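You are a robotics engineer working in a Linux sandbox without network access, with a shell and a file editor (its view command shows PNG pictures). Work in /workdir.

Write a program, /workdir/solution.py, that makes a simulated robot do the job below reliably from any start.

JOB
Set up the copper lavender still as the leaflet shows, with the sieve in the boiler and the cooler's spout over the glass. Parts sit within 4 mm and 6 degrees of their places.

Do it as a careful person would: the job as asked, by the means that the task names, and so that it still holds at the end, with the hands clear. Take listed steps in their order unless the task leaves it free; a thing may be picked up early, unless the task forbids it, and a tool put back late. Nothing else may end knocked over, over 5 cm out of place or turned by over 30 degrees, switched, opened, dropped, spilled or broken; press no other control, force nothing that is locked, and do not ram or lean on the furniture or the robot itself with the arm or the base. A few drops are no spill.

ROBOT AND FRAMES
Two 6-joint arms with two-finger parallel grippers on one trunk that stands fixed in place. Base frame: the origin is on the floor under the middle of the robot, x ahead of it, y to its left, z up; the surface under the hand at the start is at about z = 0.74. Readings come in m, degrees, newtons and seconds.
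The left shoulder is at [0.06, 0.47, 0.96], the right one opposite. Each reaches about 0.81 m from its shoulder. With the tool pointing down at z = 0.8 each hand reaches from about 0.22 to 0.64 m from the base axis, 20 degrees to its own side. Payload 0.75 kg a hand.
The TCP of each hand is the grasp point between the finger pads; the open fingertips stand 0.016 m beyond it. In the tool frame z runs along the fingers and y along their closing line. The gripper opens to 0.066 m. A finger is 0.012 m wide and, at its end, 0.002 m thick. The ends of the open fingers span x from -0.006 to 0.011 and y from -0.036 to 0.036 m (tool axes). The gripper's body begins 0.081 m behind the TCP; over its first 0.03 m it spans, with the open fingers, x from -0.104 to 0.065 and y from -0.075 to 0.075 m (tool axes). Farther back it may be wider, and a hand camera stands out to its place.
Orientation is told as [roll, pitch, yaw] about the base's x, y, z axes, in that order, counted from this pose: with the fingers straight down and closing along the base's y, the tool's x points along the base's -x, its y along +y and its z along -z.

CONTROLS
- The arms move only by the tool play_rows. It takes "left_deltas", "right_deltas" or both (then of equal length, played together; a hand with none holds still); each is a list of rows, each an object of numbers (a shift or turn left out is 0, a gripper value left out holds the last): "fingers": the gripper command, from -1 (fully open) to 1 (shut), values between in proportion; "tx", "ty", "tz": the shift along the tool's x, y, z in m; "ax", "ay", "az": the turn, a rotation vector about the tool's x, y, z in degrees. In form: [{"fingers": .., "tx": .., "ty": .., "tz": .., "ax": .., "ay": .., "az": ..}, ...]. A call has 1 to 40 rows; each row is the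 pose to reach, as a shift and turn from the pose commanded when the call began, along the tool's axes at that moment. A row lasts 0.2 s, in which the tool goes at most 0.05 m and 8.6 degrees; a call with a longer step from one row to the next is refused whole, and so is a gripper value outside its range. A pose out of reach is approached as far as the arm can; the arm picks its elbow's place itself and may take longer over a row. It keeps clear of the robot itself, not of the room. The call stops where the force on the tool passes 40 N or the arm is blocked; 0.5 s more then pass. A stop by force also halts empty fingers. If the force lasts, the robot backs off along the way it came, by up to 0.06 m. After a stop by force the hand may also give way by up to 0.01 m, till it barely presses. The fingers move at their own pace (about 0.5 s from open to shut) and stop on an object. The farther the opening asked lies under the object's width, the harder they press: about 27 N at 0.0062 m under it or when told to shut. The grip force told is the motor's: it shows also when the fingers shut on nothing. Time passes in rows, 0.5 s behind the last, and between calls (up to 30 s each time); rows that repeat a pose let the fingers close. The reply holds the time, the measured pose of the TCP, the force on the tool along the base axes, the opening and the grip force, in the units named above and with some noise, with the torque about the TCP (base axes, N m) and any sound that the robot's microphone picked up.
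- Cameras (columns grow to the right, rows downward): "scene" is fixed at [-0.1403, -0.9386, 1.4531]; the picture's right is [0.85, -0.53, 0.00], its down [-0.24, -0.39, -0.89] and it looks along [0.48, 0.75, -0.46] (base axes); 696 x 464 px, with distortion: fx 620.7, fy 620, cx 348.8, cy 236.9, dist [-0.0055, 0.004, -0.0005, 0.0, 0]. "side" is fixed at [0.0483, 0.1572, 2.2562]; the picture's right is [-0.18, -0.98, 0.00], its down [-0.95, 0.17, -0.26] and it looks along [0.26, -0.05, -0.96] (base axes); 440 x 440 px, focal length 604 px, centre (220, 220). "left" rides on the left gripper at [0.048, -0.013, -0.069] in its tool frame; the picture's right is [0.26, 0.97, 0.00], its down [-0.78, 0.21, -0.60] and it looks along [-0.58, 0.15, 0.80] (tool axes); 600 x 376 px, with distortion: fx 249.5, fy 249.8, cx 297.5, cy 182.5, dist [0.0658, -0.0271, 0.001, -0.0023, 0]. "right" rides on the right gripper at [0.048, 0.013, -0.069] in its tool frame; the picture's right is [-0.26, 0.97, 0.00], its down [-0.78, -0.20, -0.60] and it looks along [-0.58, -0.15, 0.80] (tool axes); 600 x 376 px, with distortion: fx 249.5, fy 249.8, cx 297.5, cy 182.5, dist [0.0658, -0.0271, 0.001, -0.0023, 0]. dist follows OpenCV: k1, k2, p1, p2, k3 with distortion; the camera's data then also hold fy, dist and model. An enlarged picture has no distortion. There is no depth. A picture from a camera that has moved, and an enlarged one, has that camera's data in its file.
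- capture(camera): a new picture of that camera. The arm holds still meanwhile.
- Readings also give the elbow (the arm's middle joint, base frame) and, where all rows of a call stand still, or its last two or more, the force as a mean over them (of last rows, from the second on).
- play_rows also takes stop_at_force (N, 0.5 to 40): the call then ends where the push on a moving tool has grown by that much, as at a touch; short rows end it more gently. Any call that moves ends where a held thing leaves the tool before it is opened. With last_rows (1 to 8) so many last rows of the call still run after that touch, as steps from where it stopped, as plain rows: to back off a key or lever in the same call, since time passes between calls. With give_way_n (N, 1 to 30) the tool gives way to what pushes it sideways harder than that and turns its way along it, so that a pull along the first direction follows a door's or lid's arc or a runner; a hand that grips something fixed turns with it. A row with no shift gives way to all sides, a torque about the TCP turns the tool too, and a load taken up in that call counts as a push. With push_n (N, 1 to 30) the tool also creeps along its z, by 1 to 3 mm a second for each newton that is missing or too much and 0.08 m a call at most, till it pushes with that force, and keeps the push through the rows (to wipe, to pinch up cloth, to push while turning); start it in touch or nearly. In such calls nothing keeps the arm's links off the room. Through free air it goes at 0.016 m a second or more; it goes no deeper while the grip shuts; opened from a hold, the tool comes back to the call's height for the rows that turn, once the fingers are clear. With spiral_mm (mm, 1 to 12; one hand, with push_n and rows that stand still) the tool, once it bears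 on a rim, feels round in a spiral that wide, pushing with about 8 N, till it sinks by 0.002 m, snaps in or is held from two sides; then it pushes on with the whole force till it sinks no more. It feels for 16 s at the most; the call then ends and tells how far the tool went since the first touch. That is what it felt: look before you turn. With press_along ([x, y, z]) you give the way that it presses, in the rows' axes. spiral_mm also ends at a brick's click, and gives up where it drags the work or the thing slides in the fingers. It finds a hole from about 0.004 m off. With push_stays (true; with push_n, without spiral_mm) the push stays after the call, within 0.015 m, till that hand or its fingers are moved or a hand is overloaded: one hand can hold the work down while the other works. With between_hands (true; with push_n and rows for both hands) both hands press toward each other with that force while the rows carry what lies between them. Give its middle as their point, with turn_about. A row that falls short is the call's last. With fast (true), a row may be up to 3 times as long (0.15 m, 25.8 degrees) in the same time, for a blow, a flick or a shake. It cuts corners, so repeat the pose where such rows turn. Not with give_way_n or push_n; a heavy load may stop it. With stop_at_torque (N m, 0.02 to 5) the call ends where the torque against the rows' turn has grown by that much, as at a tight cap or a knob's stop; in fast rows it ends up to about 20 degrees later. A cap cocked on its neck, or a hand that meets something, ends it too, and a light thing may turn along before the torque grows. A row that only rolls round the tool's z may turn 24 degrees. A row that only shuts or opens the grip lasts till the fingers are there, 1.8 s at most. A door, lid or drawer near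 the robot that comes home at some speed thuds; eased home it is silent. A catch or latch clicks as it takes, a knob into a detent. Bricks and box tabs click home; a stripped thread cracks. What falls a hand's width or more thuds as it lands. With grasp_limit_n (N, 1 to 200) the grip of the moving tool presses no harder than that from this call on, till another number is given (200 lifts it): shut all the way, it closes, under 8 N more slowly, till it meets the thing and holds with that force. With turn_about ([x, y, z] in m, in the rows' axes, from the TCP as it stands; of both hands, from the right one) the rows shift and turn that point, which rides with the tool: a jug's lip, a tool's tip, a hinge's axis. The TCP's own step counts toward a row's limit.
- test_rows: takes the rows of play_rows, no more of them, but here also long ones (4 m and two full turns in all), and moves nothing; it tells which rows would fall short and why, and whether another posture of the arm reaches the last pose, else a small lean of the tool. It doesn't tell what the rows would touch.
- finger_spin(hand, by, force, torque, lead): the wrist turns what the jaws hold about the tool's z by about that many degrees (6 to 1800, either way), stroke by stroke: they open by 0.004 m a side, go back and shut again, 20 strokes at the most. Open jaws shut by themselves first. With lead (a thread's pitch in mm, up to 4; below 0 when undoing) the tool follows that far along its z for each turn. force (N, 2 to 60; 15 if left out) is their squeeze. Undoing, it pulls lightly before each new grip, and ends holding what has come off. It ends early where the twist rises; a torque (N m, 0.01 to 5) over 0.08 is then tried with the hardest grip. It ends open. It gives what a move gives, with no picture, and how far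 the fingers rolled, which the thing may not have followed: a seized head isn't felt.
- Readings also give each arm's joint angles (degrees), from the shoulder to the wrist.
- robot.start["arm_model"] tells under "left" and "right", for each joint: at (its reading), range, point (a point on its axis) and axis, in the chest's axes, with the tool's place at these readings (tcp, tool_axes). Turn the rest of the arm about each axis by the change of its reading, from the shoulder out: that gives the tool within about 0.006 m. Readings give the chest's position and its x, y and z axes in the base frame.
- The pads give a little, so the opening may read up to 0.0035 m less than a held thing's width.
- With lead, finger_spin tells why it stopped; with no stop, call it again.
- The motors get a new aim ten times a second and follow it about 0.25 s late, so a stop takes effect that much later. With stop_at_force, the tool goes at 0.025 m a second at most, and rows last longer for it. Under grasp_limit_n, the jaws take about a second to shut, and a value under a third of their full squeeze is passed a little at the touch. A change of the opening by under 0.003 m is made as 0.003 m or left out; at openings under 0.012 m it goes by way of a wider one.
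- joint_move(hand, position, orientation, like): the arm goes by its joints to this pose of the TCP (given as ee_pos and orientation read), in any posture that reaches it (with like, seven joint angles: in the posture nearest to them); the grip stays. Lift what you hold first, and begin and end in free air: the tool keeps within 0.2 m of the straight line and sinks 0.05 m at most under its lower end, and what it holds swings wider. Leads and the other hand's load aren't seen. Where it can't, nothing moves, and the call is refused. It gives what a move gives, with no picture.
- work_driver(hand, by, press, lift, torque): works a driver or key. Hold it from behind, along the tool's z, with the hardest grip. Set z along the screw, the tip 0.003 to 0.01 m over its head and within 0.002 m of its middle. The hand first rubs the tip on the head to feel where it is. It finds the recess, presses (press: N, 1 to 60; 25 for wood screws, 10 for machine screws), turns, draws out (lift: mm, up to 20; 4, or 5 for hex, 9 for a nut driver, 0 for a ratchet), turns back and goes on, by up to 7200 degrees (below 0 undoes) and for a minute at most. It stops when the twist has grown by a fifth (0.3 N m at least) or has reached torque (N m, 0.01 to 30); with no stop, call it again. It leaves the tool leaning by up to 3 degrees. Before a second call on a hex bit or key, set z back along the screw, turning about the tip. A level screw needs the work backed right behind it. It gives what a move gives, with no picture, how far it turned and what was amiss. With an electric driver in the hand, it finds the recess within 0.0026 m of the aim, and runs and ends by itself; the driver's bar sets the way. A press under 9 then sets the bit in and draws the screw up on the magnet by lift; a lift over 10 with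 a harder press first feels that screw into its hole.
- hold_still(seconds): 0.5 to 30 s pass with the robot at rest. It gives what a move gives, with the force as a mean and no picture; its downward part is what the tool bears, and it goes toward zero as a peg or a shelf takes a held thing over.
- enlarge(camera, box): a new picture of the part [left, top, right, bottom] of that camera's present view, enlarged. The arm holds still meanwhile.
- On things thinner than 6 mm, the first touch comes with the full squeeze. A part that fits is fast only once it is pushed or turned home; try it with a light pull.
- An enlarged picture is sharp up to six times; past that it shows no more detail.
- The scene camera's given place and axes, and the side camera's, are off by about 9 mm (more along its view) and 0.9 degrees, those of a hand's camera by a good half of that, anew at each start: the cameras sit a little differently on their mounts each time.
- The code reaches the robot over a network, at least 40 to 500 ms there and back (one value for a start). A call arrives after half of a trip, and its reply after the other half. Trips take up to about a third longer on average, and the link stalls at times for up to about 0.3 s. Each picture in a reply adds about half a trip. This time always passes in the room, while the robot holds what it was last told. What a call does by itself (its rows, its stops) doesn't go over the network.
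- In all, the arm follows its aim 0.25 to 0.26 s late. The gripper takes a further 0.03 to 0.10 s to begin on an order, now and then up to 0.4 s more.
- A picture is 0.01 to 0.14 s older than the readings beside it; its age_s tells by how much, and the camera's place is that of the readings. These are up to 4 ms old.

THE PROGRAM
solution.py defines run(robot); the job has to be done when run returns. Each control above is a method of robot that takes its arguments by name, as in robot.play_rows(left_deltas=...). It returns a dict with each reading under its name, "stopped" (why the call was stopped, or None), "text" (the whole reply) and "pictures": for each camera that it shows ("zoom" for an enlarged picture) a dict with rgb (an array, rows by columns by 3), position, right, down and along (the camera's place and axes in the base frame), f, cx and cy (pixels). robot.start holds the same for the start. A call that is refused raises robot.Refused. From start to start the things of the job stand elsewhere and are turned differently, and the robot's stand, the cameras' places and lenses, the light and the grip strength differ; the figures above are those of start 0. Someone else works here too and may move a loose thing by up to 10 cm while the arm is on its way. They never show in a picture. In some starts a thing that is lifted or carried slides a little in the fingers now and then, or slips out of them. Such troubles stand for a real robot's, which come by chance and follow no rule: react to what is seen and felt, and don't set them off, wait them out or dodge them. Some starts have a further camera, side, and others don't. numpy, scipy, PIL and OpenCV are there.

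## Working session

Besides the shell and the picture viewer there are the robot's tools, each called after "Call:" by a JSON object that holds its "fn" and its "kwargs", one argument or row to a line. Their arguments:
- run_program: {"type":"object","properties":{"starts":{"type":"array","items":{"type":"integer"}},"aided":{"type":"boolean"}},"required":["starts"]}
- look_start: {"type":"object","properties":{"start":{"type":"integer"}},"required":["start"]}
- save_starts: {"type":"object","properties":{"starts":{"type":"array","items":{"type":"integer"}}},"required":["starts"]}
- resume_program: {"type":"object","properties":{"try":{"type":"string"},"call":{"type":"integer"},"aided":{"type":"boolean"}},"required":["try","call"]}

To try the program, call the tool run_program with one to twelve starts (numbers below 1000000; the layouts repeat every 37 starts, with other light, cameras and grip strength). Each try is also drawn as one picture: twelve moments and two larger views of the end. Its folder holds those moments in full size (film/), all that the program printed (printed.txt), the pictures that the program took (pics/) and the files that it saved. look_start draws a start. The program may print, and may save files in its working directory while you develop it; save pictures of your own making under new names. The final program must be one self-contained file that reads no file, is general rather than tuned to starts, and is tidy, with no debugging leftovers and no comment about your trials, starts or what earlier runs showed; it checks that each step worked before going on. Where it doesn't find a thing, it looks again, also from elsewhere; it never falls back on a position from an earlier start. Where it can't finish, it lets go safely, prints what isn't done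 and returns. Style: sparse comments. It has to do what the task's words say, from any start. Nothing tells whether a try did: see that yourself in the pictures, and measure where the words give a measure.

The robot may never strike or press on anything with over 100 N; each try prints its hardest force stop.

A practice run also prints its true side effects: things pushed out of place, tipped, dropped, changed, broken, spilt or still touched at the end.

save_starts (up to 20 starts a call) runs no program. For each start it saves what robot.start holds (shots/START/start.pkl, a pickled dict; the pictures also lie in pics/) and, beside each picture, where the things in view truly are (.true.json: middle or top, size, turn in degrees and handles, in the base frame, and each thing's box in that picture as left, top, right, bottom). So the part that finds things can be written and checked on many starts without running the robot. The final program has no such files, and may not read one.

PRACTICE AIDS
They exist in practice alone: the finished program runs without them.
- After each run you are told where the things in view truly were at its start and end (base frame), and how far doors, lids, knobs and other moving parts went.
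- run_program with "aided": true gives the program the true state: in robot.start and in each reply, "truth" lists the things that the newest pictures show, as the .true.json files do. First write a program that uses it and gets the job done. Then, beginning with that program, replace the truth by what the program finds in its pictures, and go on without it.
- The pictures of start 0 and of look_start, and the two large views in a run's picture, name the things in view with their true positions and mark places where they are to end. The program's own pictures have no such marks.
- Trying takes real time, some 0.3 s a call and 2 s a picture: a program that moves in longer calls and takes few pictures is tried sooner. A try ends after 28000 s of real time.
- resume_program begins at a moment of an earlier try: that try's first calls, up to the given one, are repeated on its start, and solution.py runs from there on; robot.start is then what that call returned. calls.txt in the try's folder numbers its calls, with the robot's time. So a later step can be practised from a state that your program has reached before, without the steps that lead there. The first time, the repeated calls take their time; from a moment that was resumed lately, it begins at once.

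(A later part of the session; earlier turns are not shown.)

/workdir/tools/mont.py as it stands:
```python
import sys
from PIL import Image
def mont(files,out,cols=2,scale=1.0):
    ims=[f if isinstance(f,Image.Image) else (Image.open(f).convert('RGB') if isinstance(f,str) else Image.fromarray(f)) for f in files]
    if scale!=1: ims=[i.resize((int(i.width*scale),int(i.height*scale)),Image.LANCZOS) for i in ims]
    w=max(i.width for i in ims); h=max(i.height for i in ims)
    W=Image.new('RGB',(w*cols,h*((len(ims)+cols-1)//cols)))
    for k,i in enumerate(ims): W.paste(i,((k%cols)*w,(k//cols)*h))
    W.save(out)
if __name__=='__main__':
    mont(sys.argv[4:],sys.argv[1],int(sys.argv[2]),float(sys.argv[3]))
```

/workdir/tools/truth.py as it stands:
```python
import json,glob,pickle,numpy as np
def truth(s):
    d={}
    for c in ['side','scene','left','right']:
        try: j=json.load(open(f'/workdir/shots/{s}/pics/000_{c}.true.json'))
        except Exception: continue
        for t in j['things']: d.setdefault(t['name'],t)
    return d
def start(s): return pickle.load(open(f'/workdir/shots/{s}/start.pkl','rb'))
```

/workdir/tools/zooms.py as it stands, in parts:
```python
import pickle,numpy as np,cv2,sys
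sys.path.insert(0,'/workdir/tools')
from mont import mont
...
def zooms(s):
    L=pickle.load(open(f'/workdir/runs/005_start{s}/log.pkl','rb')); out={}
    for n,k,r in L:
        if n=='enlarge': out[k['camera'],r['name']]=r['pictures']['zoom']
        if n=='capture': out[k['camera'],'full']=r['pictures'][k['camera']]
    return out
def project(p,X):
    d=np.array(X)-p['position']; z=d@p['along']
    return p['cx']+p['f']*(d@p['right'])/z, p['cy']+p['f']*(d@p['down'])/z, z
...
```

View /workdir/view/a.png

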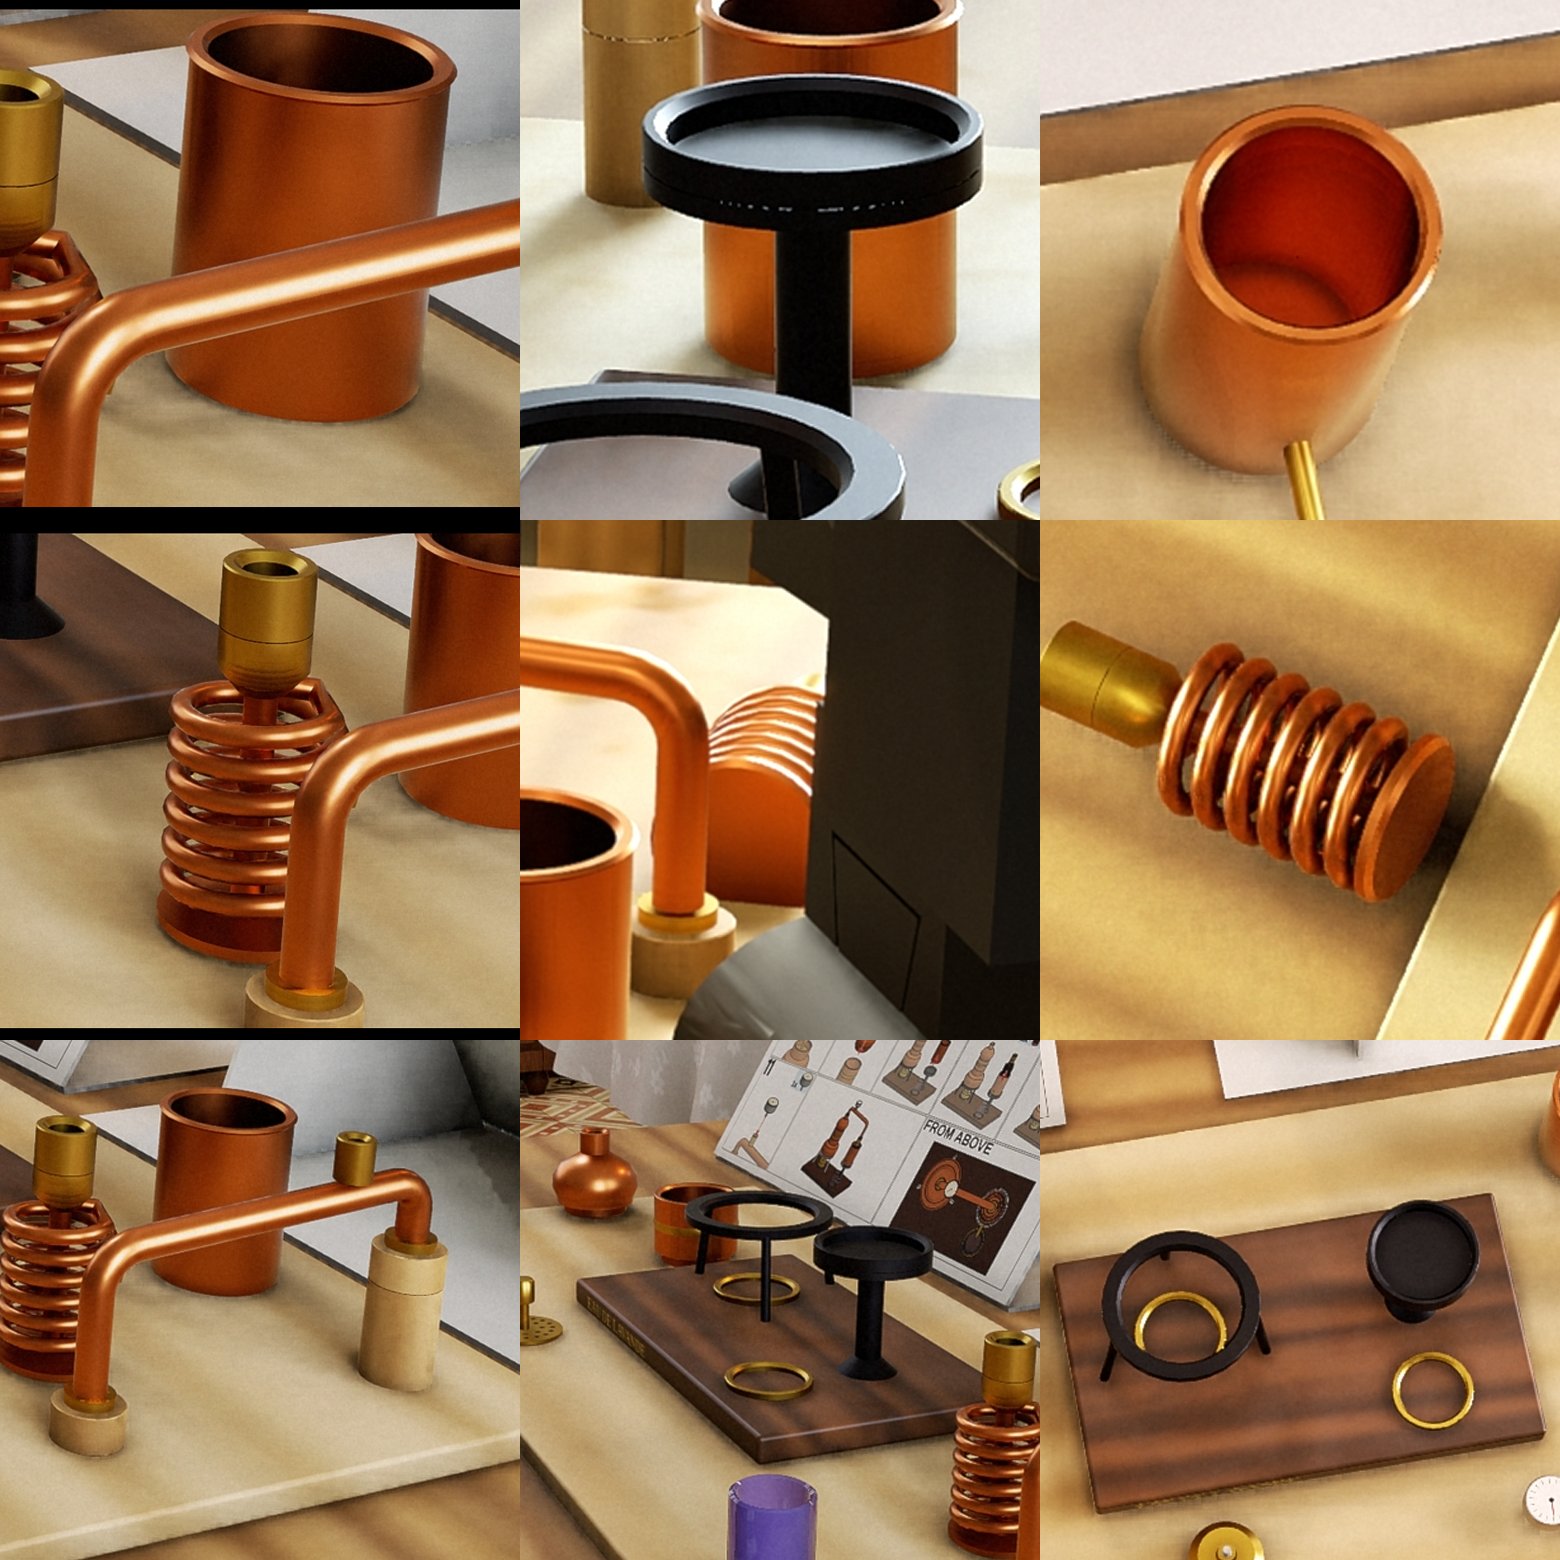

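```bash
mkdir -p /workdir/src; cd /workdir; cat > src/a_geom.py <<'E'
import math

import cv2
import numpy as np
from scipy.spatial import ConvexHull
from scipy.spatial.transform import Rotation

MM = 1e-3
DEG = math.pi / 180
EX, EY, EZ = np.eye(3)


# ---------------------------------------------------------------- poses

def unit(v):
    v = np.asarray(v, float)
    return v / np.maximum(np.linalg.norm(v, axis=-1, keepdims=True), 1e-12)


def norm(v):
    return np.linalg.norm(v, axis=-1)


def turn(v):
    return Rotation.from_rotvec(v).as_matrix()


def turn_of(R):
    return Rotation.from_matrix(R[..., :3, :3]).as_rotvec()


def pose(p=(0, 0, 0), R=np.eye(3)):
    p, R = np.asarray(p, float), np.asarray(R, float)
    T = np.zeros(np.broadcast_shapes(p.shape[:-1], R.shape[:-2]) + (4, 4))
    T[..., :3, :3], T[..., :3, 3], T[..., 3, 3] = R, p, 1
    return T


def inverse(T):
    Rt = np.swapaxes(T[..., :3, :3], -1, -2)
    return pose(-(Rt @ T[..., :3, 3:])[..., 0], Rt)


def carry(T, P):
    """Points P moved by the pose (or each of the poses) T."""
    P = np.asarray(P, float)
    if P.ndim == 1:
        return T[..., :3, :3] @ P + T[..., :3, 3]
    return P @ np.swapaxes(T[..., :3, :3], -1, -2) + T[..., None, :3, 3]


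def shifted(T, v):
    return pose(v) @ T


def nudged(T, d, pivot=np.zeros(3)):
    """T shifted by d[:3] and turned by d[3:] about its own point `pivot`."""
    R = turn(d[3:]) @ T[:3, :3]
    return pose(carry(T, pivot) + d[:3] - R @ pivot, R)


def difference(A, B, pivot=np.zeros(3)):
    """The nudge that takes B to A."""
    return np.r_[carry(A, pivot) - carry(B, pivot), turn_of(A[:3, :3] @ B[:3, :3].T)]


def swing(a, b):
    """The smallest rotation that takes direction a to direction b."""
    c = np.cross(a, b)
    if norm(c) < 1e-9 and a @ b < 0:
        return turn(math.pi * unit(np.cross(a, EX if abs(a[0]) < 0.9 else EY)))
    return turn(unit(c) * math.atan2(norm(c), a @ b))


def angle(a, b):
    return math.atan2(norm(np.cross(a, b)), np.dot(a, b))


# ---------------------------------------------------------------- solids
# outline() gives edge points, their tangents and outward normals, and which of them
# are outer contours; blocks() tells which sight lines are cut.

class Turned:
    """A solid of revolution. Profile in mm, anticlockwise; a third entry 0 marks a blended corner."""

    def __init__(self, profile, at=(0, 0, 0), paint=None, drawn=True, step=1.5):
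        self.at, self.paint, self.drawn = np.array(at) * MM, paint, drawn
        self.a = a = np.array([p[:2] for p in profile], float) * MM
        self.e = e = np.roll(a, -1, 0) - a
        self.n = n = unit(np.c_[e[:, 1], -e[:, 0]])
        self.centre = self.at + EZ * (a[:, 1].max() + a[:, 1].min()) / 2
        self.radius = norm(a - [0, self.centre[2] - self.at[2]]).max()
        rings, walls = [], []
        for i, p in enumerate(profile):
            if p[0] > 0:
                k = max(10, int(2 * math.pi * round(p[0]) / step / 1.5))
                sharp = p[2] if len(p) > 2 else 1
                rings += [(i, 2 * math.pi * (j + 0.37 * i) / k, sharp) for j in range(k)]
            if abs(n[i, 0]) > 0.1 and a[i, 0] + e[i, 0] / 2 > 1e-6:
                k = int(norm(e[i]) / MM / step + 0.3)
                walls += [(i, (j + 0.5) / k, side) for j in range(k) for side in (-1, 1)]
        self.rings, self.walls = np.array(rings), np.array(walls).reshape(-1, 3)
        self.table = None

    def lift(self, rz, phi):
        return np.c_[rz[:, 0] * np.cos(phi), rz[:, 0] * np.sin(phi), rz[:, 1]]

    def outline(self, eye):
        eye = eye - self.at
        i, phi, sharp = self.rings[:, 0].astype(int), self.rings[:, 1], self.rings[:, 2] > 0
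        P = self.lift(self.a[i], phi)
        n1, n2 = self.lift(self.n[i - 1], phi), self.lift(self.n[i], phi)
        f1, f2 = ((eye - P) * n1).sum(1) > 0, ((eye - P) * n2).sum(1) > 0
        convex = (self.n[i - 1] * self.e[i]).sum(1) < 0
        rim = (f1 != f2) & convex
        ok = rim | (f1 & f2 & sharp)
        D = np.c_[-np.sin(phi), np.cos(phi), 0 * phi]
        j = self.walls[:, 0].astype(int)
        rz, n = self.a[j] + self.walls[:, 1:2] * self.e[j], self.n[j]
        c = (n[:, 0] * rz[:, 0] - n[:, 1] * (eye[2] - rz[:, 1])) / (n[:, 0] * math.hypot(*eye[:2]) + 1e-12)
        psi = math.atan2(eye[1], eye[0]) + self.walls[:, 2] * np.arccos(np.clip(c, -1, 1))
        seen = (np.abs(c) < 0.97) & (n[:, 0] > 0)
        return (np.r_[P, self.lift(rz, psi)] + self.at, np.r_[D, unit(self.lift(self.e[j], psi))],
                np.r_[unit(n1 + n2), self.lift(n, psi)], np.r_[rim, seen], np.r_[ok, seen])

    def blocks(self, P, eye):
        o, d = P - self.at, eye - P
        nr, nz = self.n[:, 0] + 1e-4 * (self.n[:, 0] == 0), self.n[:, 1]
        g = (nr * self.a[:, 0] + nz * self.a[:, 1]) - np.outer(o[:, 2], nz)
        h = np.outer(d[:, 2], nz)
        A = np.outer((d[:, :2] ** 2).sum(1), nr ** 2) - h * h
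        B = np.outer((o[:, :2] * d[:, :2]).sum(1), nr ** 2) + g * h
        C = np.outer((o[:, :2] ** 2).sum(1), nr ** 2) - g * g
        disc = B * B - A * C
        root, hit = np.sqrt(np.maximum(disc, 0)), False
        for sign in (-1, 1):
            t = (-B + sign * root) / (A + 1e-30)
            r, z = (g - h * t) / nr, o[:, 2:] + d[:, 2:] * t
            s = ((r - self.a[:, 0]) * self.e[:, 0] + (z - self.a[:, 1]) * self.e[:, 1]) / (self.e ** 2).sum(1)
            hit = hit | ((disc > 0) & (t > 0) & (t < 1) & (s >= 0) & (s <= 1) & (r > 1e-6))
        return hit.any(1)

    def distance(self, P):
        cell, pad = 0.4 * MM, 60 * MM
        low = self.a[:, 1].min() - pad
        if self.table is None:
            r, z = np.meshgrid(np.arange(0, self.a[:, 0].max() + pad, cell),
                               np.arange(low, self.a[:, 1].max() + pad, cell), indexing="ij")
            gap, inside = np.full(r.shape, 1.0), np.zeros(r.shape, bool)
            for (r0, z0), (er, ez) in zip(self.a, self.e):
                if r0 + er / 2 > 1e-6:
                    s = np.clip(((r - r0) * er + (z - z0) * ez) / (er * er + ez * ez), 0, 1)
                    gap = np.minimum(gap, np.hypot(r - r0 - s * er, z - z0 - s * ez))
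                    inside ^= ((z0 > z) != (z0 + ez > z)) & (r < r0 + er * (z - z0) / (ez or 1))
            self.table = np.where(inside, -gap, gap)
        Q = P - self.at
        i = np.minimum(np.hypot(Q[:, 0], Q[:, 1]) / cell + 0.5, self.table.shape[0] - 1)
        j = np.clip((Q[:, 2] - low) / cell + 0.5, 0, self.table.shape[1] - 1)
        return self.table[i.astype(int), j.astype(int)]

    def skin(self, step):
        rz = np.concatenate([a + np.outer(np.arange(k) / k, e) for a, e in zip(self.a, self.e)
                             for k in [int(norm(e) / step) + 1] if a[0] + e[0] / 2 > 1e-6])
        counts = (2 * math.pi * rz[:, 0] / step).astype(int) + 1
        phi = np.concatenate([2 * math.pi * np.arange(k) / k for k in counts])
        return self.lift(np.repeat(rz, counts, 0), phi) + self.at


class Pipe:
    """A round tube along a line of points (mm)."""

    def __init__(self, points, r, paint=None, drawn=True, step=1.5):
        points = np.array(points, float)
        s = np.r_[0, np.cumsum(norm(np.diff(points, axis=0)))]
        at = np.linspace(0, s[-1], int(round(s[-1] / step / 2)) * 2 + 1)
        self.line = np.stack([np.interp(at, s, c) for c in points.T], 1) * MM
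        self.along = unit(np.gradient(self.line, axis=0))
        self.r, self.paint, self.drawn = r * MM, paint, drawn
        self.beads = self.line[::max(1, int(0.7 * r / step))]
        self.centre = (self.line.max(0) + self.line.min(0)) / 2
        self.radius = norm(self.line - self.centre).max() + self.r

    def outline(self, eye):
        v = eye - self.line
        across = v - self.along * (v * self.along).sum(1, keepdims=True)
        c = np.minimum(self.r / norm(across), 1)[:, None]
        side = unit(np.cross(self.along, across)) * np.sqrt(1 - c * c)
        N = np.r_[unit(across) * c + side, unit(across) * c - side]
        ok = np.tile(norm(across) > 0.4 * norm(v), 2)
        return np.tile(self.line, (2, 1)) + self.r * N, np.tile(self.along, (2, 1)), N, ok, ok

    def blocks(self, P, eye):
        d, b = unit(P - eye), self.beads - eye
        t = d @ b.T
        return (((b * b).sum(1) - t * t < self.r ** 2) & (t > 0) & (t < norm(P - eye)[:, None])).any(1)

    def distance(self, P):
        d2 = (P * P).sum(1)[:, None] - 2 * P @ self.beads.T + (self.beads ** 2).sum(1)
        return np.sqrt(np.maximum(d2.min(1), 0)) - self.r

    def skin(self, step):
        k = max(1, int(step / norm(self.line[1] - self.line[0])))
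        line, along = self.line[::k], self.along[::k]
        u = unit(np.cross(along, unit([0.31, 0.83, 0.46])))
        v = np.cross(along, u)
        return np.concatenate([line + self.r * (u * math.cos(a) + v * math.sin(a))
                               for a in np.arange(0, 360, 60) * DEG])


class Hull:
    """The convex hull of some corners (mm)."""

    def __init__(self, corners, paint=None, drawn=True, step=3.0):
        self.corners = V = np.array(corners, float) * MM
        self.paint, self.drawn = paint, drawn
        hull = ConvexHull(V)
        self.faces = hull.simplices
        self.planes = np.unique(hull.equations.round(7), axis=0)
        self.centre = (V.max(0) + V.min(0)) / 2
        self.radius = norm(V - self.centre).max()
        rows = []
        for f, others in enumerate(hull.neighbors if drawn else []):
            for k, g in enumerate(others):
                n1, n2 = hull.equations[f, :3], hull.equations[g, :3]
                if f < g and n1 @ n2 < 0.999:
                    a, b = V[np.delete(hull.simplices[f], k)]
                    m = int(norm(b - a) / MM / step) + 1
                    rows += [np.r_[a + (b - a) * (j + 0.5) / m, unit(b - a), n1, n2] for j in range(m)]
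        self.edges = np.array(rows).reshape(-1, 4, 3).transpose(1, 0, 2)

    def outline(self, eye):
        P, D, n1, n2 = self.edges
        f1, f2 = ((eye - P) * n1).sum(1) > 0, ((eye - P) * n2).sum(1) > 0
        return P, D, unit(n1 + n2), f1 != f2, (f1 != f2) | (f1 & f2 & ((n1 * n2).sum(1) < 0.8))

    def blocks(self, P, eye):
        g = P @ self.planes[:, :3].T + self.planes[:, 3]
        h = (eye - P) @ self.planes[:, :3].T + 1e-15
        t = -g / h
        enter, leave = np.where(h < 0, t, 0).max(1), np.where(h > 0, t, 1).min(1)
        return np.maximum(enter, 0) < np.minimum(leave, 1)

    def distance(self, P):
        return (P @ self.planes[:, :3].T + self.planes[:, 3]).max(1)

    def skin(self, step):
        out = []
        for a, b, c in self.corners[self.faces]:
            k = int(max(norm(b - a), norm(c - a), norm(c - b)) / step * 2) + 1
            i, j = np.nonzero(np.add.outer(np.arange(k + 1), np.arange(k + 1)) <= k)
            out.append(a + np.outer(i / k, b - a) + np.outer(j / k, c - a))
        return np.r_[self.corners, thinned(np.concatenate(out), step)]


def box(xs, ys, zs, **kw):
    return Hull([(x, y, z) for x in xs for y in ys for z in zs], **kw)


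def thinned(P, step):
    return P[np.unique(np.round(P / step).astype(int), axis=0, return_index=True)[1]]


class Shape:
    def __init__(self, *solids):
        self.solids = solids
        lo = np.min([s.centre - s.radius for s in solids], 0)
        hi = np.max([s.centre + s.radius for s in solids], 0)
        self.centre = (lo + hi) / 2
        self.radius = max(norm(s.centre - self.centre) + s.radius for s in solids)
        self.skins = {}

    def blocks(self, P, eye):
        out = np.zeros(len(P), bool)
        d = P - eye
        length = norm(d)
        for s in self.solids:
            c = s.centre - eye
            t = np.clip(d @ c / length ** 2, 0, 1)
            near = (norm(d * t[:, None] - c) < s.radius) & ~out
            if near.any():
                out[near] = s.blocks(P[near], eye)
        return out

    def distance(self, P, far=0.05):
        out = np.full(len(P), far)
        for s in self.solids:
            near = ((P - s.centre) ** 2).sum(1) < (s.radius + far) ** 2
            if near.any():
                out[near] = np.minimum(out[near], s.distance(P[near]))
        return out

    def skin(self, step):
        if step not in self.skins:
            self.skins[step] = np.concatenate([s.skin(step) for s in self.solids])
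        return self.skins[step]
E
cat > src/c_vision.py <<'E'
# ---------------------------------------------------------------- fitting shapes to pictures

def spread(shift, tilt, spin=None, height=None):
    """A covariance for a nudge, from deviations in mm and degrees."""
    height = shift if height is None else height
    spin = tilt if spin is None else spin
    return np.diag(np.r_[np.array([shift, shift, height]) * MM, np.array([tilt, tilt, spin]) * DEG] ** 2)


class Frame:
    """A pose within a parent frame, with how well it is known."""

    def __init__(self, T, parent=None, cov=None, pivot=np.zeros(3)):
        self.T, self.parent, self.cov, self.pivot = T, parent, cov, pivot

    def world(self):
        return self.T if self.parent is None else self.parent.world() @ self.T

    def chain(self):
        return [self] + (self.parent.chain() if self.parent else [])

    def slopes(self, P, G):
        """How G . P changes as this frame is nudged, for world points P that ride with it."""
        R = self.parent.world()[:3, :3] if self.parent else np.eye(3)
        return np.c_[G @ R, np.cross(P - carry(self.world(), self.pivot), G) @ R]


class Body(Frame):
    def __init__(self, name, shape, T, parent=None, cov=None):
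        super().__init__(T, parent, cov, shape.centre)
        self.name, self.shape = name, shape

    def centre(self):
        return carry(self.world(), self.shape.centre)


def camera_pose(pic):
    R = np.stack([pic["right"], pic["down"], pic["along"]], 1)
    return pose(pic["position"], Rotation.from_matrix(R).as_matrix())


class View:
    """One picture, taken by the camera at `frame`."""

    def __init__(self, pic, frame):
        self.frame, self.rgb = frame, np.asarray(pic["rgb"])
        self.f = np.array([pic["f"], pic.get("fy", pic["f"])])
        self.c = np.array([pic["cx"], pic["cy"]]) - PIXEL_ORIGIN
        self.dist = np.array(pic.get("dist", np.zeros(5)), float)
        self.size = np.array(self.rgb.shape[1::-1])
        self.smooth = cv2.GaussianBlur(self.rgb.astype(np.float32), (0, 0), 0.7)
        gx = cv2.Scharr(self.smooth, -1, 1, 0, scale=1 / 32)
        gy = cv2.Scharr(self.smooth, -1, 0, 1, scale=1 / 32)
        self.tensor = np.dstack([(gx * gx).sum(2), (gx * gy).sum(2), (gy * gy).sum(2)])
        self.screens = []

    def eye(self):
        return self.frame.world()[:3, 3]

    def project(self, P):
        Q = carry(inverse(self.frame.world()), P)
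        xy = np.clip(Q[..., :2] / np.maximum(Q[..., 2:], 1e-3), -1.6, 1.6)
        x, y = xy[..., 0], xy[..., 1]
        k1, k2, p1, p2, k3 = self.dist
        r2 = np.minimum(x * x + y * y, 2.6)
        s = 1 + r2 * (k1 + r2 * (k2 + r2 * k3))
        xy = np.stack([x * s + 2 * p1 * x * y + p2 * (r2 + 2 * x * x),
                       y * s + p1 * (r2 + 2 * y * y) + 2 * p2 * x * y], -1)
        return np.where(Q[..., 2:] > 0.01, xy * self.f + self.c, -1e4)

    def inside(self, uv, margin=3):
        return ((uv > margin) & (uv < self.size - 1 - margin)).all(-1)

    def sample(self, image, uv):
        uv = uv.astype(np.float32).reshape(len(uv), -1, 2)
        return cv2.remap(image, uv, None, cv2.INTER_LINEAR, borderMode=cv2.BORDER_REPLICATE)

    def hidden(self, P, bodies):
        out, eye = np.zeros(len(P), bool), self.eye()
        for b in list(bodies) + self.screens:
            Ti, live = inverse(b.world()), ~out
            if live.any():
                out[live] = b.shape.blocks(carry(Ti, P[live]), carry(Ti, eye))
        return out


PIXEL_ORIGIN = 0.5


class Edges:
    """The edge points that a body should show in a view, and the picture's edges near each."""

    def __init__(self, view, body, others, reach, spacing=3.0):
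        self.view, self.body = view, body
        W, eye = body.world(), view.eye()
        rows, first = [], 0
        for k, s in enumerate(body.shape.solids):
            if s.drawn:
                P, D, N, rim, ok = s.outline(carry(inverse(W), eye))
                rows.append(np.c_[P, D, N, rim, first + np.arange(len(P)), np.full(len(P), k)][ok])
                first += len(P)
        rows = np.concatenate(rows)
        P, D, N = carry(W, rows[:, :3]), rows[:, 3:6] @ W[:3, :3].T, rows[:, 6:9] @ W[:3, :3].T
        uv = view.project(P)
        t = view.project(P + 1e-4 * D) - uv
        keep = np.nonzero(view.inside(uv) & (norm(np.cross(D, unit(P - eye))) > 0.15))[0]
        self.expected = len(keep)
        if len(keep):
            lifted = P[keep] + 0.3 * MM * N[keep]
            keep = keep[~view.hidden(lifted, [body] + [b for b in others if b is not body])]
        if len(keep):
            keep = keep[np.argsort(-rows[keep, 9], kind="stable")]
            cells = np.floor(uv[keep] / spacing).astype(int) @ [1, 4096]
            keep = keep[np.unique(cells, return_index=True)[1]]
        self.P, self.uv, self.rim = P[keep], uv[keep], rows[keep, 9] > 0
        self.index, self.solid = rows[keep, 10].astype(int), rows[keep, 11].astype(int)
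        self.count = len(keep)
        if not self.count:
            return
        n = unit(t[keep])[:, ::-1] * [1, -1]
        G = np.stack([((view.project(self.P + 1e-5 * e) - self.uv) * n).sum(1) / 1e-5 for e in np.eye(3)], 1)
        sign = np.where((G * N[keep]).sum(1) < 0, -1.0, 1.0)[:, None]
        self.n, self.G = n * sign, G * sign
        self.read(reach)

    def read(self, reach):
        self.reach = reach = int(reach)
        steps = np.arange(-reach - 1, reach + 2)
        at = self.uv[:, None] + steps[:, None] * self.n[:, None]
        J = self.view.sample(self.view.tensor, at)
        nx, ny = self.n[:, :1], self.n[:, 1:]
        across = np.maximum(J[..., 0] * nx * nx + 2 * J[..., 1] * nx * ny + J[..., 2] * ny * ny, 0)
        g = np.sqrt(across)
        a, b, c = g[:, :-2], g[:, 1:-1], g[:, 2:]
        aligned = (across / (J[..., 0] + J[..., 2] + 1.0))[:, 1:-1] ** 6
        peak = (b > a) & (b >= c) & self.view.inside(at[:, 1:-1], 1)
        bend = np.maximum(2 * b - a - c, 1e-6)
        self.strength = np.where(peak, aligned * b * b / (b * b + 50) * bend / (bend + 0.6), 0)
        self.offset = steps[1:-1] + np.where(peak, 0.5 * (c - a) / bend, 0)

    def slopes(self, free):
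        mine, cameras = self.body.chain(), self.view.frame.chain()
        return np.concatenate([((f in mine) - (f in cameras)) * f.slopes(self.P, self.G) for f in free], 1)

    def support(self, width=0.9):
        """For each point, how clear an edge lies on it (0 to 1)."""
        if not self.count:
            return np.zeros(0)
        return (self.strength * np.exp(-0.5 * (self.offset / width) ** 2)).max(1)


def stacked_cov(free):
    C = np.zeros((6 * len(free), 6 * len(free)))
    for k, f in enumerate(free):
        C[6 * k:6 * k + 6, 6 * k:6 * k + 6] = f.cov + 1e-14 * np.eye(6)
    return C


def search(J, strength, weight, L, start, rng):
    """The likeliest nudge within the prior (L L') by repeated sampling; J gives pixels per nudge."""
    reach = strength.shape[1] // 2
    A = J @ L
    scale = np.linalg.svd(A, compute_uv=False)[0] / math.sqrt(len(A))
    rows = np.arange(len(A)) * strength.shape[1]
    H = A.T @ A / len(A)
    z = np.r_[np.zeros((1, len(L))), rng.standard_normal((2500, len(L)))]
    shift = J @ start
    width = float(np.clip(scale / 3, 1.0, 5.0))
    while True:
        k = np.arange(-int(2.5 * width), int(2.5 * width) + 1)
        table = np.zeros_like(strength)
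        padded = np.pad(strength, ((0, 0), (k[-1], k[-1])))
        for j in k:
            np.maximum(table, padded[:, k[-1] + j:][:, :table.shape[1]] * math.exp(-0.5 * (j / width) ** 2), out=table)
        table[:, [0, -1]] = 0
        table = (table * weight[:, None]).astype(np.float32).ravel()
        step = np.linalg.cholesky(np.linalg.inv(np.eye(len(L)) * 2 + H * (3 / width ** 2)))
        for _ in range(3):
            at = np.clip(z @ A.T + shift + reach + 0.5, 0, 2 * reach).astype(np.int32) + rows
            score = table[at].sum(1) * 0.35 - 0.5 * (z * z).sum(1)
            best = z[np.argsort(-score)[:40]]
            z = np.r_[best, np.repeat(best, 20, 0) + rng.standard_normal((800, len(L))) @ step.T]
        if width <= 1.0:
            return start + L @ best[0]
        width = max(1.0, width / 1.8)


def fit(views, bodies, free, others=(), wide=True, rounds=3, keep=True):
    """Moves the frames in `free` till the bodies' edges lie on the pictures'. Returns the edges."""
    rng = np.random.default_rng(0)
    prior, C = [f.T.copy() for f in free], stacked_cov(free)
    info, L = np.linalg.inv(C), np.linalg.cholesky(C)
    scene = list(bodies) + [b for b in others if b not in bodies]
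    H = info
    for k in range(rounds + 1):
        edges = [e for v in views for b in bodies for e in [Edges(v, b, scene, 4)] if e.count]
        if not edges or k == rounds:
            break
        J = np.concatenate([e.slopes(free) for e in edges])
        back = np.concatenate([difference(T, f.T, f.pivot) for T, f in zip(prior, free)])
        d = np.zeros(len(C))
        weight = np.concatenate([np.where(e.rim, 1.0, 0.7) for e in edges])
        if wide and k == 0:
            reach = np.clip(3 * np.percentile(norm(J @ L), 90) + 3, 5, 90)
            for e in edges:
                e.read(reach)
        strength = np.concatenate([e.strength for e in edges])
        offset = np.concatenate([e.offset for e in edges])
        if wide and k == 0:
            pick = rng.permutation(len(J))[:500]
            d = search(J[pick], strength[pick], weight[pick] * len(J) / len(pick), L, back, rng)
        top = np.argsort(-strength * np.exp(-0.5 * ((offset - (J @ d)[:, None]) / 3) ** 2), 1)[:, :3]
        strength, offset = np.take_along_axis(strength, top, 1), np.take_along_axis(offset, top, 1)
        for width in (1.6, 1.3, 1.0, 1.0, 0.8, 0.8) if k < rounds - 1 else (1.0, 0.8, 0.7, 0.7, 0.7):
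            p = strength * np.exp(-0.5 * ((offset - (J @ d)[:, None]) / width) ** 2)
            p *= (weight / (p.sum(1) + 0.15))[:, None] / EDGE_NOISE ** 2
            H = info + J.T @ (J * p.sum(1)[:, None])
            d = np.linalg.solve(H, info @ back + J.T @ (p * offset).sum(1))
        for i, f in enumerate(free):
            f.T = nudged(f.T, d[6 * i:6 * i + 6], f.pivot)
    if keep:
        C = np.linalg.inv(H)
        for i, f in enumerate(free):
            f.cov = C[6 * i:6 * i + 6, 6 * i:6 * i + 6]
    return edges


EDGE_NOISE = 1.5


def agreement(edges, body=None):
    """The mean edge support of a body's points, and their number."""
    s = [e.support() for e in edges if body is None or e.body is body]
    s = np.concatenate(s) if s else np.zeros(0)
    return (float(s.mean()) if len(s) else 0.0), len(s)
E
cat > src/b_shapes.py <<'E'
# ---------------------------------------------------------------- the kit
PROF = dict(
 burner=[(0,0),(20,0),(21,1),(21,17),(15,22),(6,22),(5,28),(2.7,28),(2,34),(0,34)],
 sieve=[(0,0),(22.2,0),(23,.8),(23,2),(3,2),(3,18),(5,18),(6.5,20),(6.5,32),(4.5,34),(0,34)],
 boiler=[(0,0),(30,0),(31,1),(31,4),(38,9,0),(44,20,0),(44,30,0),(38,40,0),(27.5,47),(27.5,64),(25.5,64),(24,62),(24,52),(20,52),(20,46,0),(30,30,0),(30,5,0),(0,5)],
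 column=[(21,0),(22,0),(23.5,2),(23.5,8),(27.5,8),(27.5,24),(28,27,0),(27.5,30),(27.5,46),(25.5,46),(24,44),(24,12),(21,12)],
 onion=[(0,8),(21,8),(21,0),(22,0),(23.5,2),(23.5,8),(27.5,8),(27,12,0),(31,20,0),(31,28,0),(26,37,0),(16,44,0),(10.5,46),(10.5,60),(7.5,60),(5.5,58),(5.5,48),(0,48)],
 cooler=[(0,0),(24,0),(25,1),(25,69),(26.3,70.5),(25,72),(23.5,72),(22,70),(22,4),(0,4)],
 glass=[(0,0),(17,0),(18,1),(18,48),(15,48),(15,4),(0,4)],
 thermometer=[(0,0),(1.2,0),(2.5,3),(2.5,14),(14,14),(15,15),(15,25),(14,26),(0,26)],
 coil=[(0,0),(20,0),(21.3,1.5),(21.3,4),(3,4),(3,66),(10.5,70),(10.5,80),(10.5,94),(7.5,94),(5.5,92),(5.5,82),(0,82)],
)
E
cat > tools/build.py <<'E'
import glob,types,sys
def source(skip=()):
    return '\n\n'.join(open(f).read() for f in sorted(glob.glob('/workdir/src/*.py')) if not any(k in f for k in skip))
def load():
    m=types.ModuleType('S'); sys.modules['S']=m
    for f in sorted(glob.glob('/workdir/src/*.py')): exec(compile(open(f).read(),f,'exec'),m.__dict__)
    return m
E
cat > tools/dev.py <<'E'
import sys,pickle,time,glob,os
sys.path.insert(0,'/workdir/tools')
import build; S=build.load()
from S import *
from truth import truth,start
from mont import mont
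np.set_printoptions(precision=4,suppress=True,linewidth=170)
def overlay(view,edges,scale=2,crop=None,label=None):
    im=cv2.resize(view.rgb,None,fx=scale,fy=scale,interpolation=cv2.INTER_CUBIC)
    for e in edges:
        if e.view is not view or not e.count: continue
        for uv,s in zip(e.uv,e.support()):
            c=(0,255,0) if s>0.35 else ((0,255,255) if s>0.12 else (0,0,255))
            cv2.circle(im,tuple(np.round(((uv+0.5)*scale-0.5)*16).astype(int)),14,c,-1,cv2.LINE_AA,4)
    if crop is not None:
        uv=np.concatenate([e.uv for e in edges if e.view is view and e.count and (crop is True or e.body is crop)])
        c=(uv.max(0)+uv.min(0))/2*scale; h=(uv.max(0)-uv.min(0)).max()*scale*0.56+6
        im=cv2.warpAffine(im,np.array([[2*h/440,0,c[0]-h],[0,2*h/440,c[1]-h]]),(440,440),flags=cv2.INTER_LINEAR|cv2.WARP_INVERSE_MAP)
    if label: cv2.putText(im,label,(4,16),0,0.5,(0,0,0),3); cv2.putText(im,label,(4,16),0,0.5,(255,255,255),1)
    return im
E
cat > tools/cal1.py <<'E'
from dev import *
from zooms import zooms
NAMES={'spirit burner':'burner','boiler':'boiler','sieve':'sieve','column':'column','onion head':'onion','cooler':'cooler','cooling coil':'coil','thermometer':'thermometer','collecting glass':'glass'}
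ims=[]
for s,c in [(19,'scene'),(0,'side')]:
    T=truth(s); Z=zooms(s); sc=T['still stand']['centre']
    stand=Body('stand',Shape(box((-75,75),(-130,130),(0,16))),pose([sc[0],sc[1],0.752]))
    board=Body('board',Shape(box((-160,160),(-340,340),(0,12),step=6)),pose([sc[0]-0.01,sc[1],0.74]))
    cam=Frame(camera_pose(Z[c,'full']),cov=spread(7,0.7))
    vs=[View(Z[c,n],cam) for n in ['lavender still board','still stand']]
    t=time.time(); E=fit(vs[:1],[stand,board],[cam]); print(time.time()-t)
    cam.cov=spread(1,0.1);E=fit(vs,[stand,board],[cam])
    print(difference(cam.T,camera_pose(Z[c,'full'])))
    ims+=[overlay(v,E,1.3) for v in vs]
mont(ims,'/workdir/view/a.png',2)
E
cd tools; python3 cal1.py
```

```text
0.049652814865112305
[-0.0068 -0.0095  0.0007 -0.0039  0.0012 -0.0026]
0.041919708251953125
[-0.0048  0.0003  0.0254 -0.0026 -0.0077  0.0053]
```

View /workdir/view/a.png

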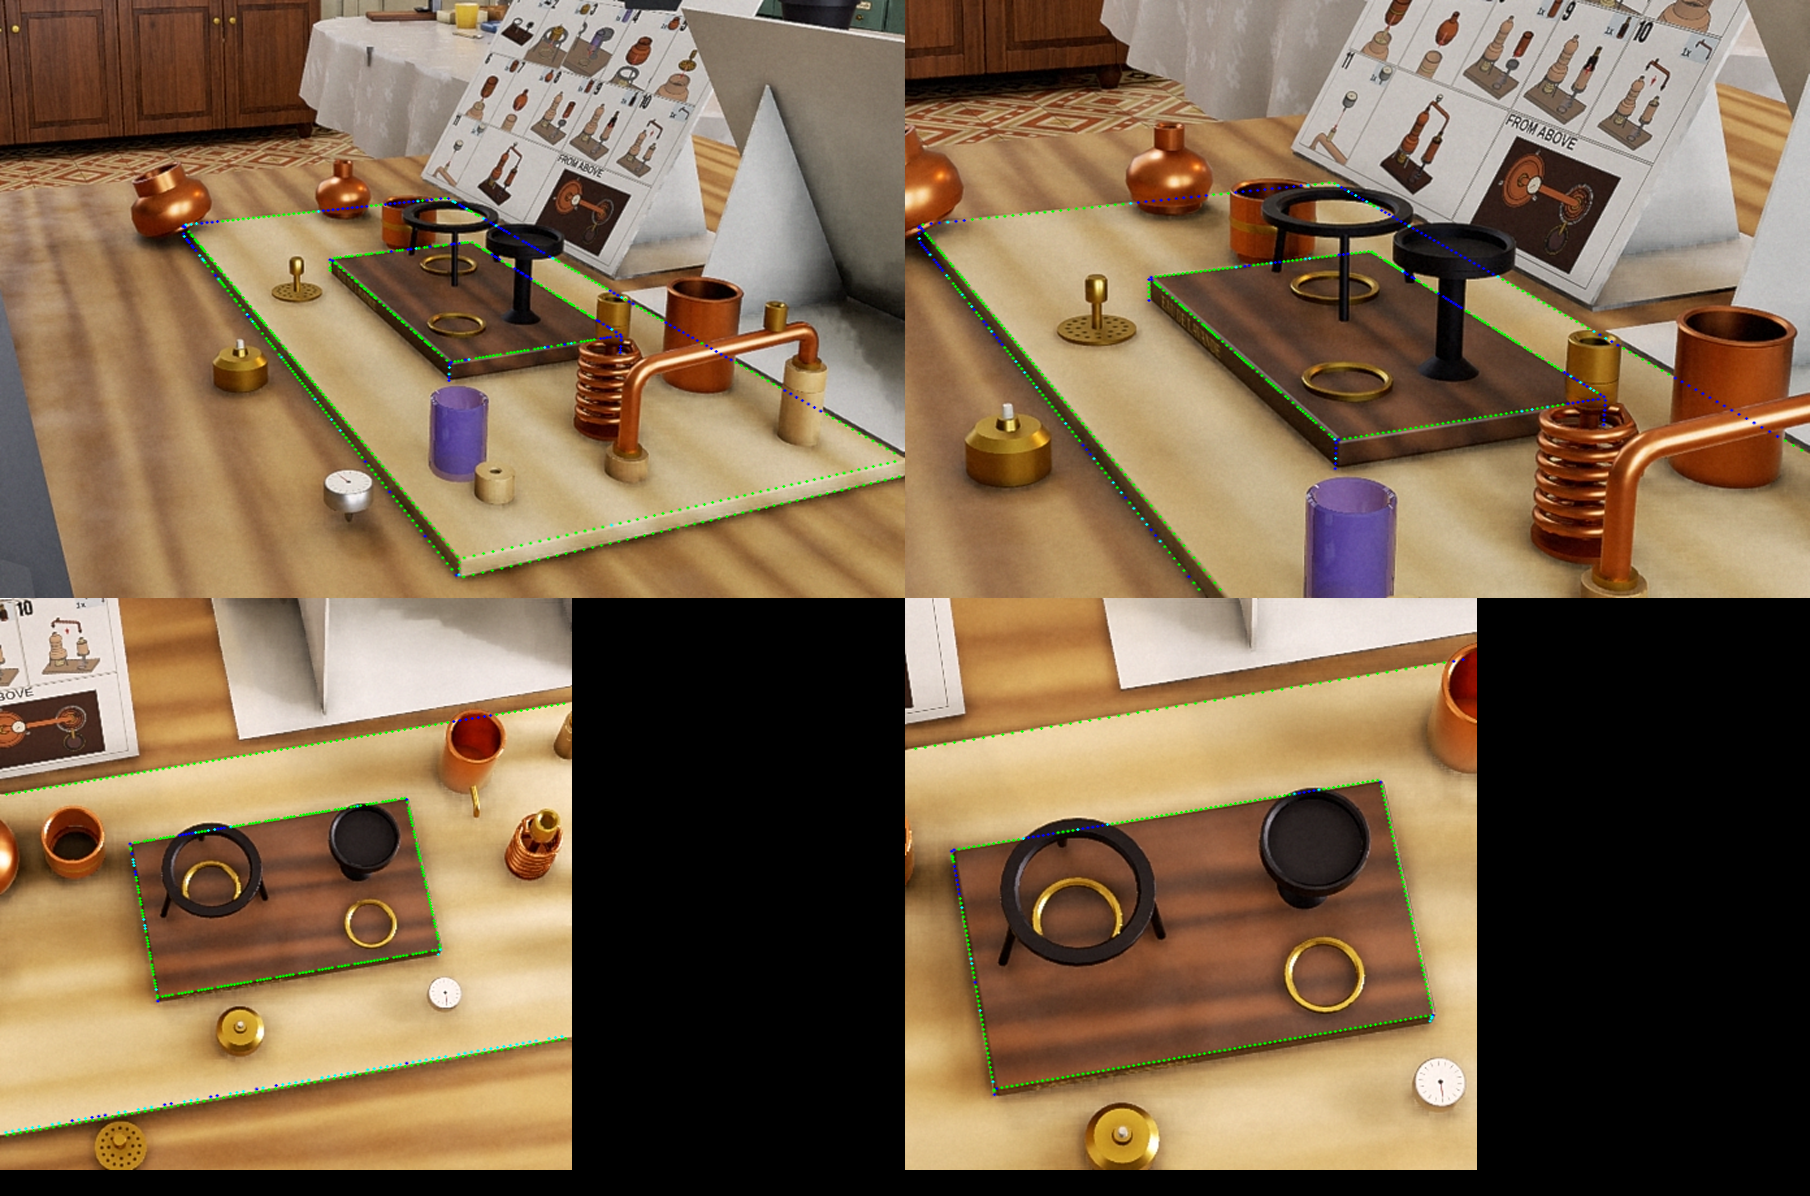

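```bash
cd /workdir; python3 - <<'E'
import re
s=open('src/c_vision.py').read()
s=s.replace("lifted = P[keep] + 0.3 * MM * N[keep]","lifted = P[keep] + 0.3 * MM * N[keep] + 1.2 * MM * unit(eye - P[keep])")
open('src/c_vision.py','w').write(s)
E
cat >> tools/dev.py <<'E'
def ray(view,uv):
    xy=cv2.undistortPoints(np.array([[uv]],float),np.array([[view.f[0],0,view.c[0]],[0,view.f[1],view.c[1]],[0,0,1]]),view.dist)[0,0]
    W=view.frame.world(); return W[:3,3],unit(W[:3,:3]@np.r_[xy,1])
def on_z(view,uv,z):
    o,d=ray(view,uv); return o+d*(z-o[2])/d[2]
def tri(*pairs):
    A=np.zeros((3,3));b=np.zeros(3)
    for v,uv in pairs:
        o,d=ray(v,uv); M=np.eye(3)-np.outer(d,d); A+=M; b+=M@o
    return np.linalg.solve(A,b)
E
cd tools; cat > cal1.py <<'E'
from dev import *
from zooms import zooms
V={}
for s,c in [(19,'scene'),(0,'side'),(0,'scene')]:
    T=truth(s); Z=zooms(s); sc=T['still stand']['centre']
    stand=Body('stand',Shape(box((-75,75),(-130,130),(0,16))),pose([sc[0],sc[1],0.752]))
    board=Body('board',Shape(box((-160,160),(-340,340),(0,12),step=6)),pose([sc[0]-0.01,sc[1],0.74]))
    cam=Frame(camera_pose(Z[c,'full']),cov=spread(7,0.7))
    vs=[View(Z[c,n],cam) for n in ['lavender still board','still stand']]
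    E=fit(vs[:1],[stand,board],[cam])
    cam.cov=spread(3,0.1);E=fit(vs,[stand,board],[cam]); V[s,c]=vs
O=np.array([0.56,-0.02,0.752])
a=V[19,'scene'][1]; b=V[0,'side'][1]; a0=V[19,'scene'][0]
A=lambda x,y:((x-905)/1.3,y/1.3); B=lambda x,y:((x-905)/1.3,(y-598)/1.3)
for n,p,q in [('burner ring',(1334,286),(1078,922)),('glass ring',(1347,380),(1325,974)),('tripod top',(1338,206),(1077,889)),('dish top',(1455,241),(1314,842)),('leg FL',(1277,270),(1003,962)),('leg R',(1344,319),(1162,936)),('leg back',(1410,280),(1061,844))]:
    print(n,(tri((a,A(*p)),(b,B(*q)))-O)*1000)
print('holder',(on_z(a0,(494/1.3,471/1.3),0.768)-O)*1000,'post',(on_z(a0,(627/1.3,472/1.3),0.752)-O)*1000,(on_z(a0,(800/1.3,436/1.3),0.752)-O)*1000)
E
python3 cal1.py
```

```text
burner ring [16.8661 63.9209 19.716 ]
glass ring [-40.8004 -72.4953  19.7572]
tripod top [18.9862 64.7891 68.6384]
dish top [ 17.6706 -71.5739  86.9188]
leg FL [  1.1686 111.4668  16.75  ]
leg R [ 0.4631 16.6074 17.1584]
leg back [67.9412 64.9357 17.0858]
holder [-120.4729 -286.7712   16.    ] post [ -28.1825 -291.9693    0.    ] [ 109.0382 -291.6473    0.    ]
```

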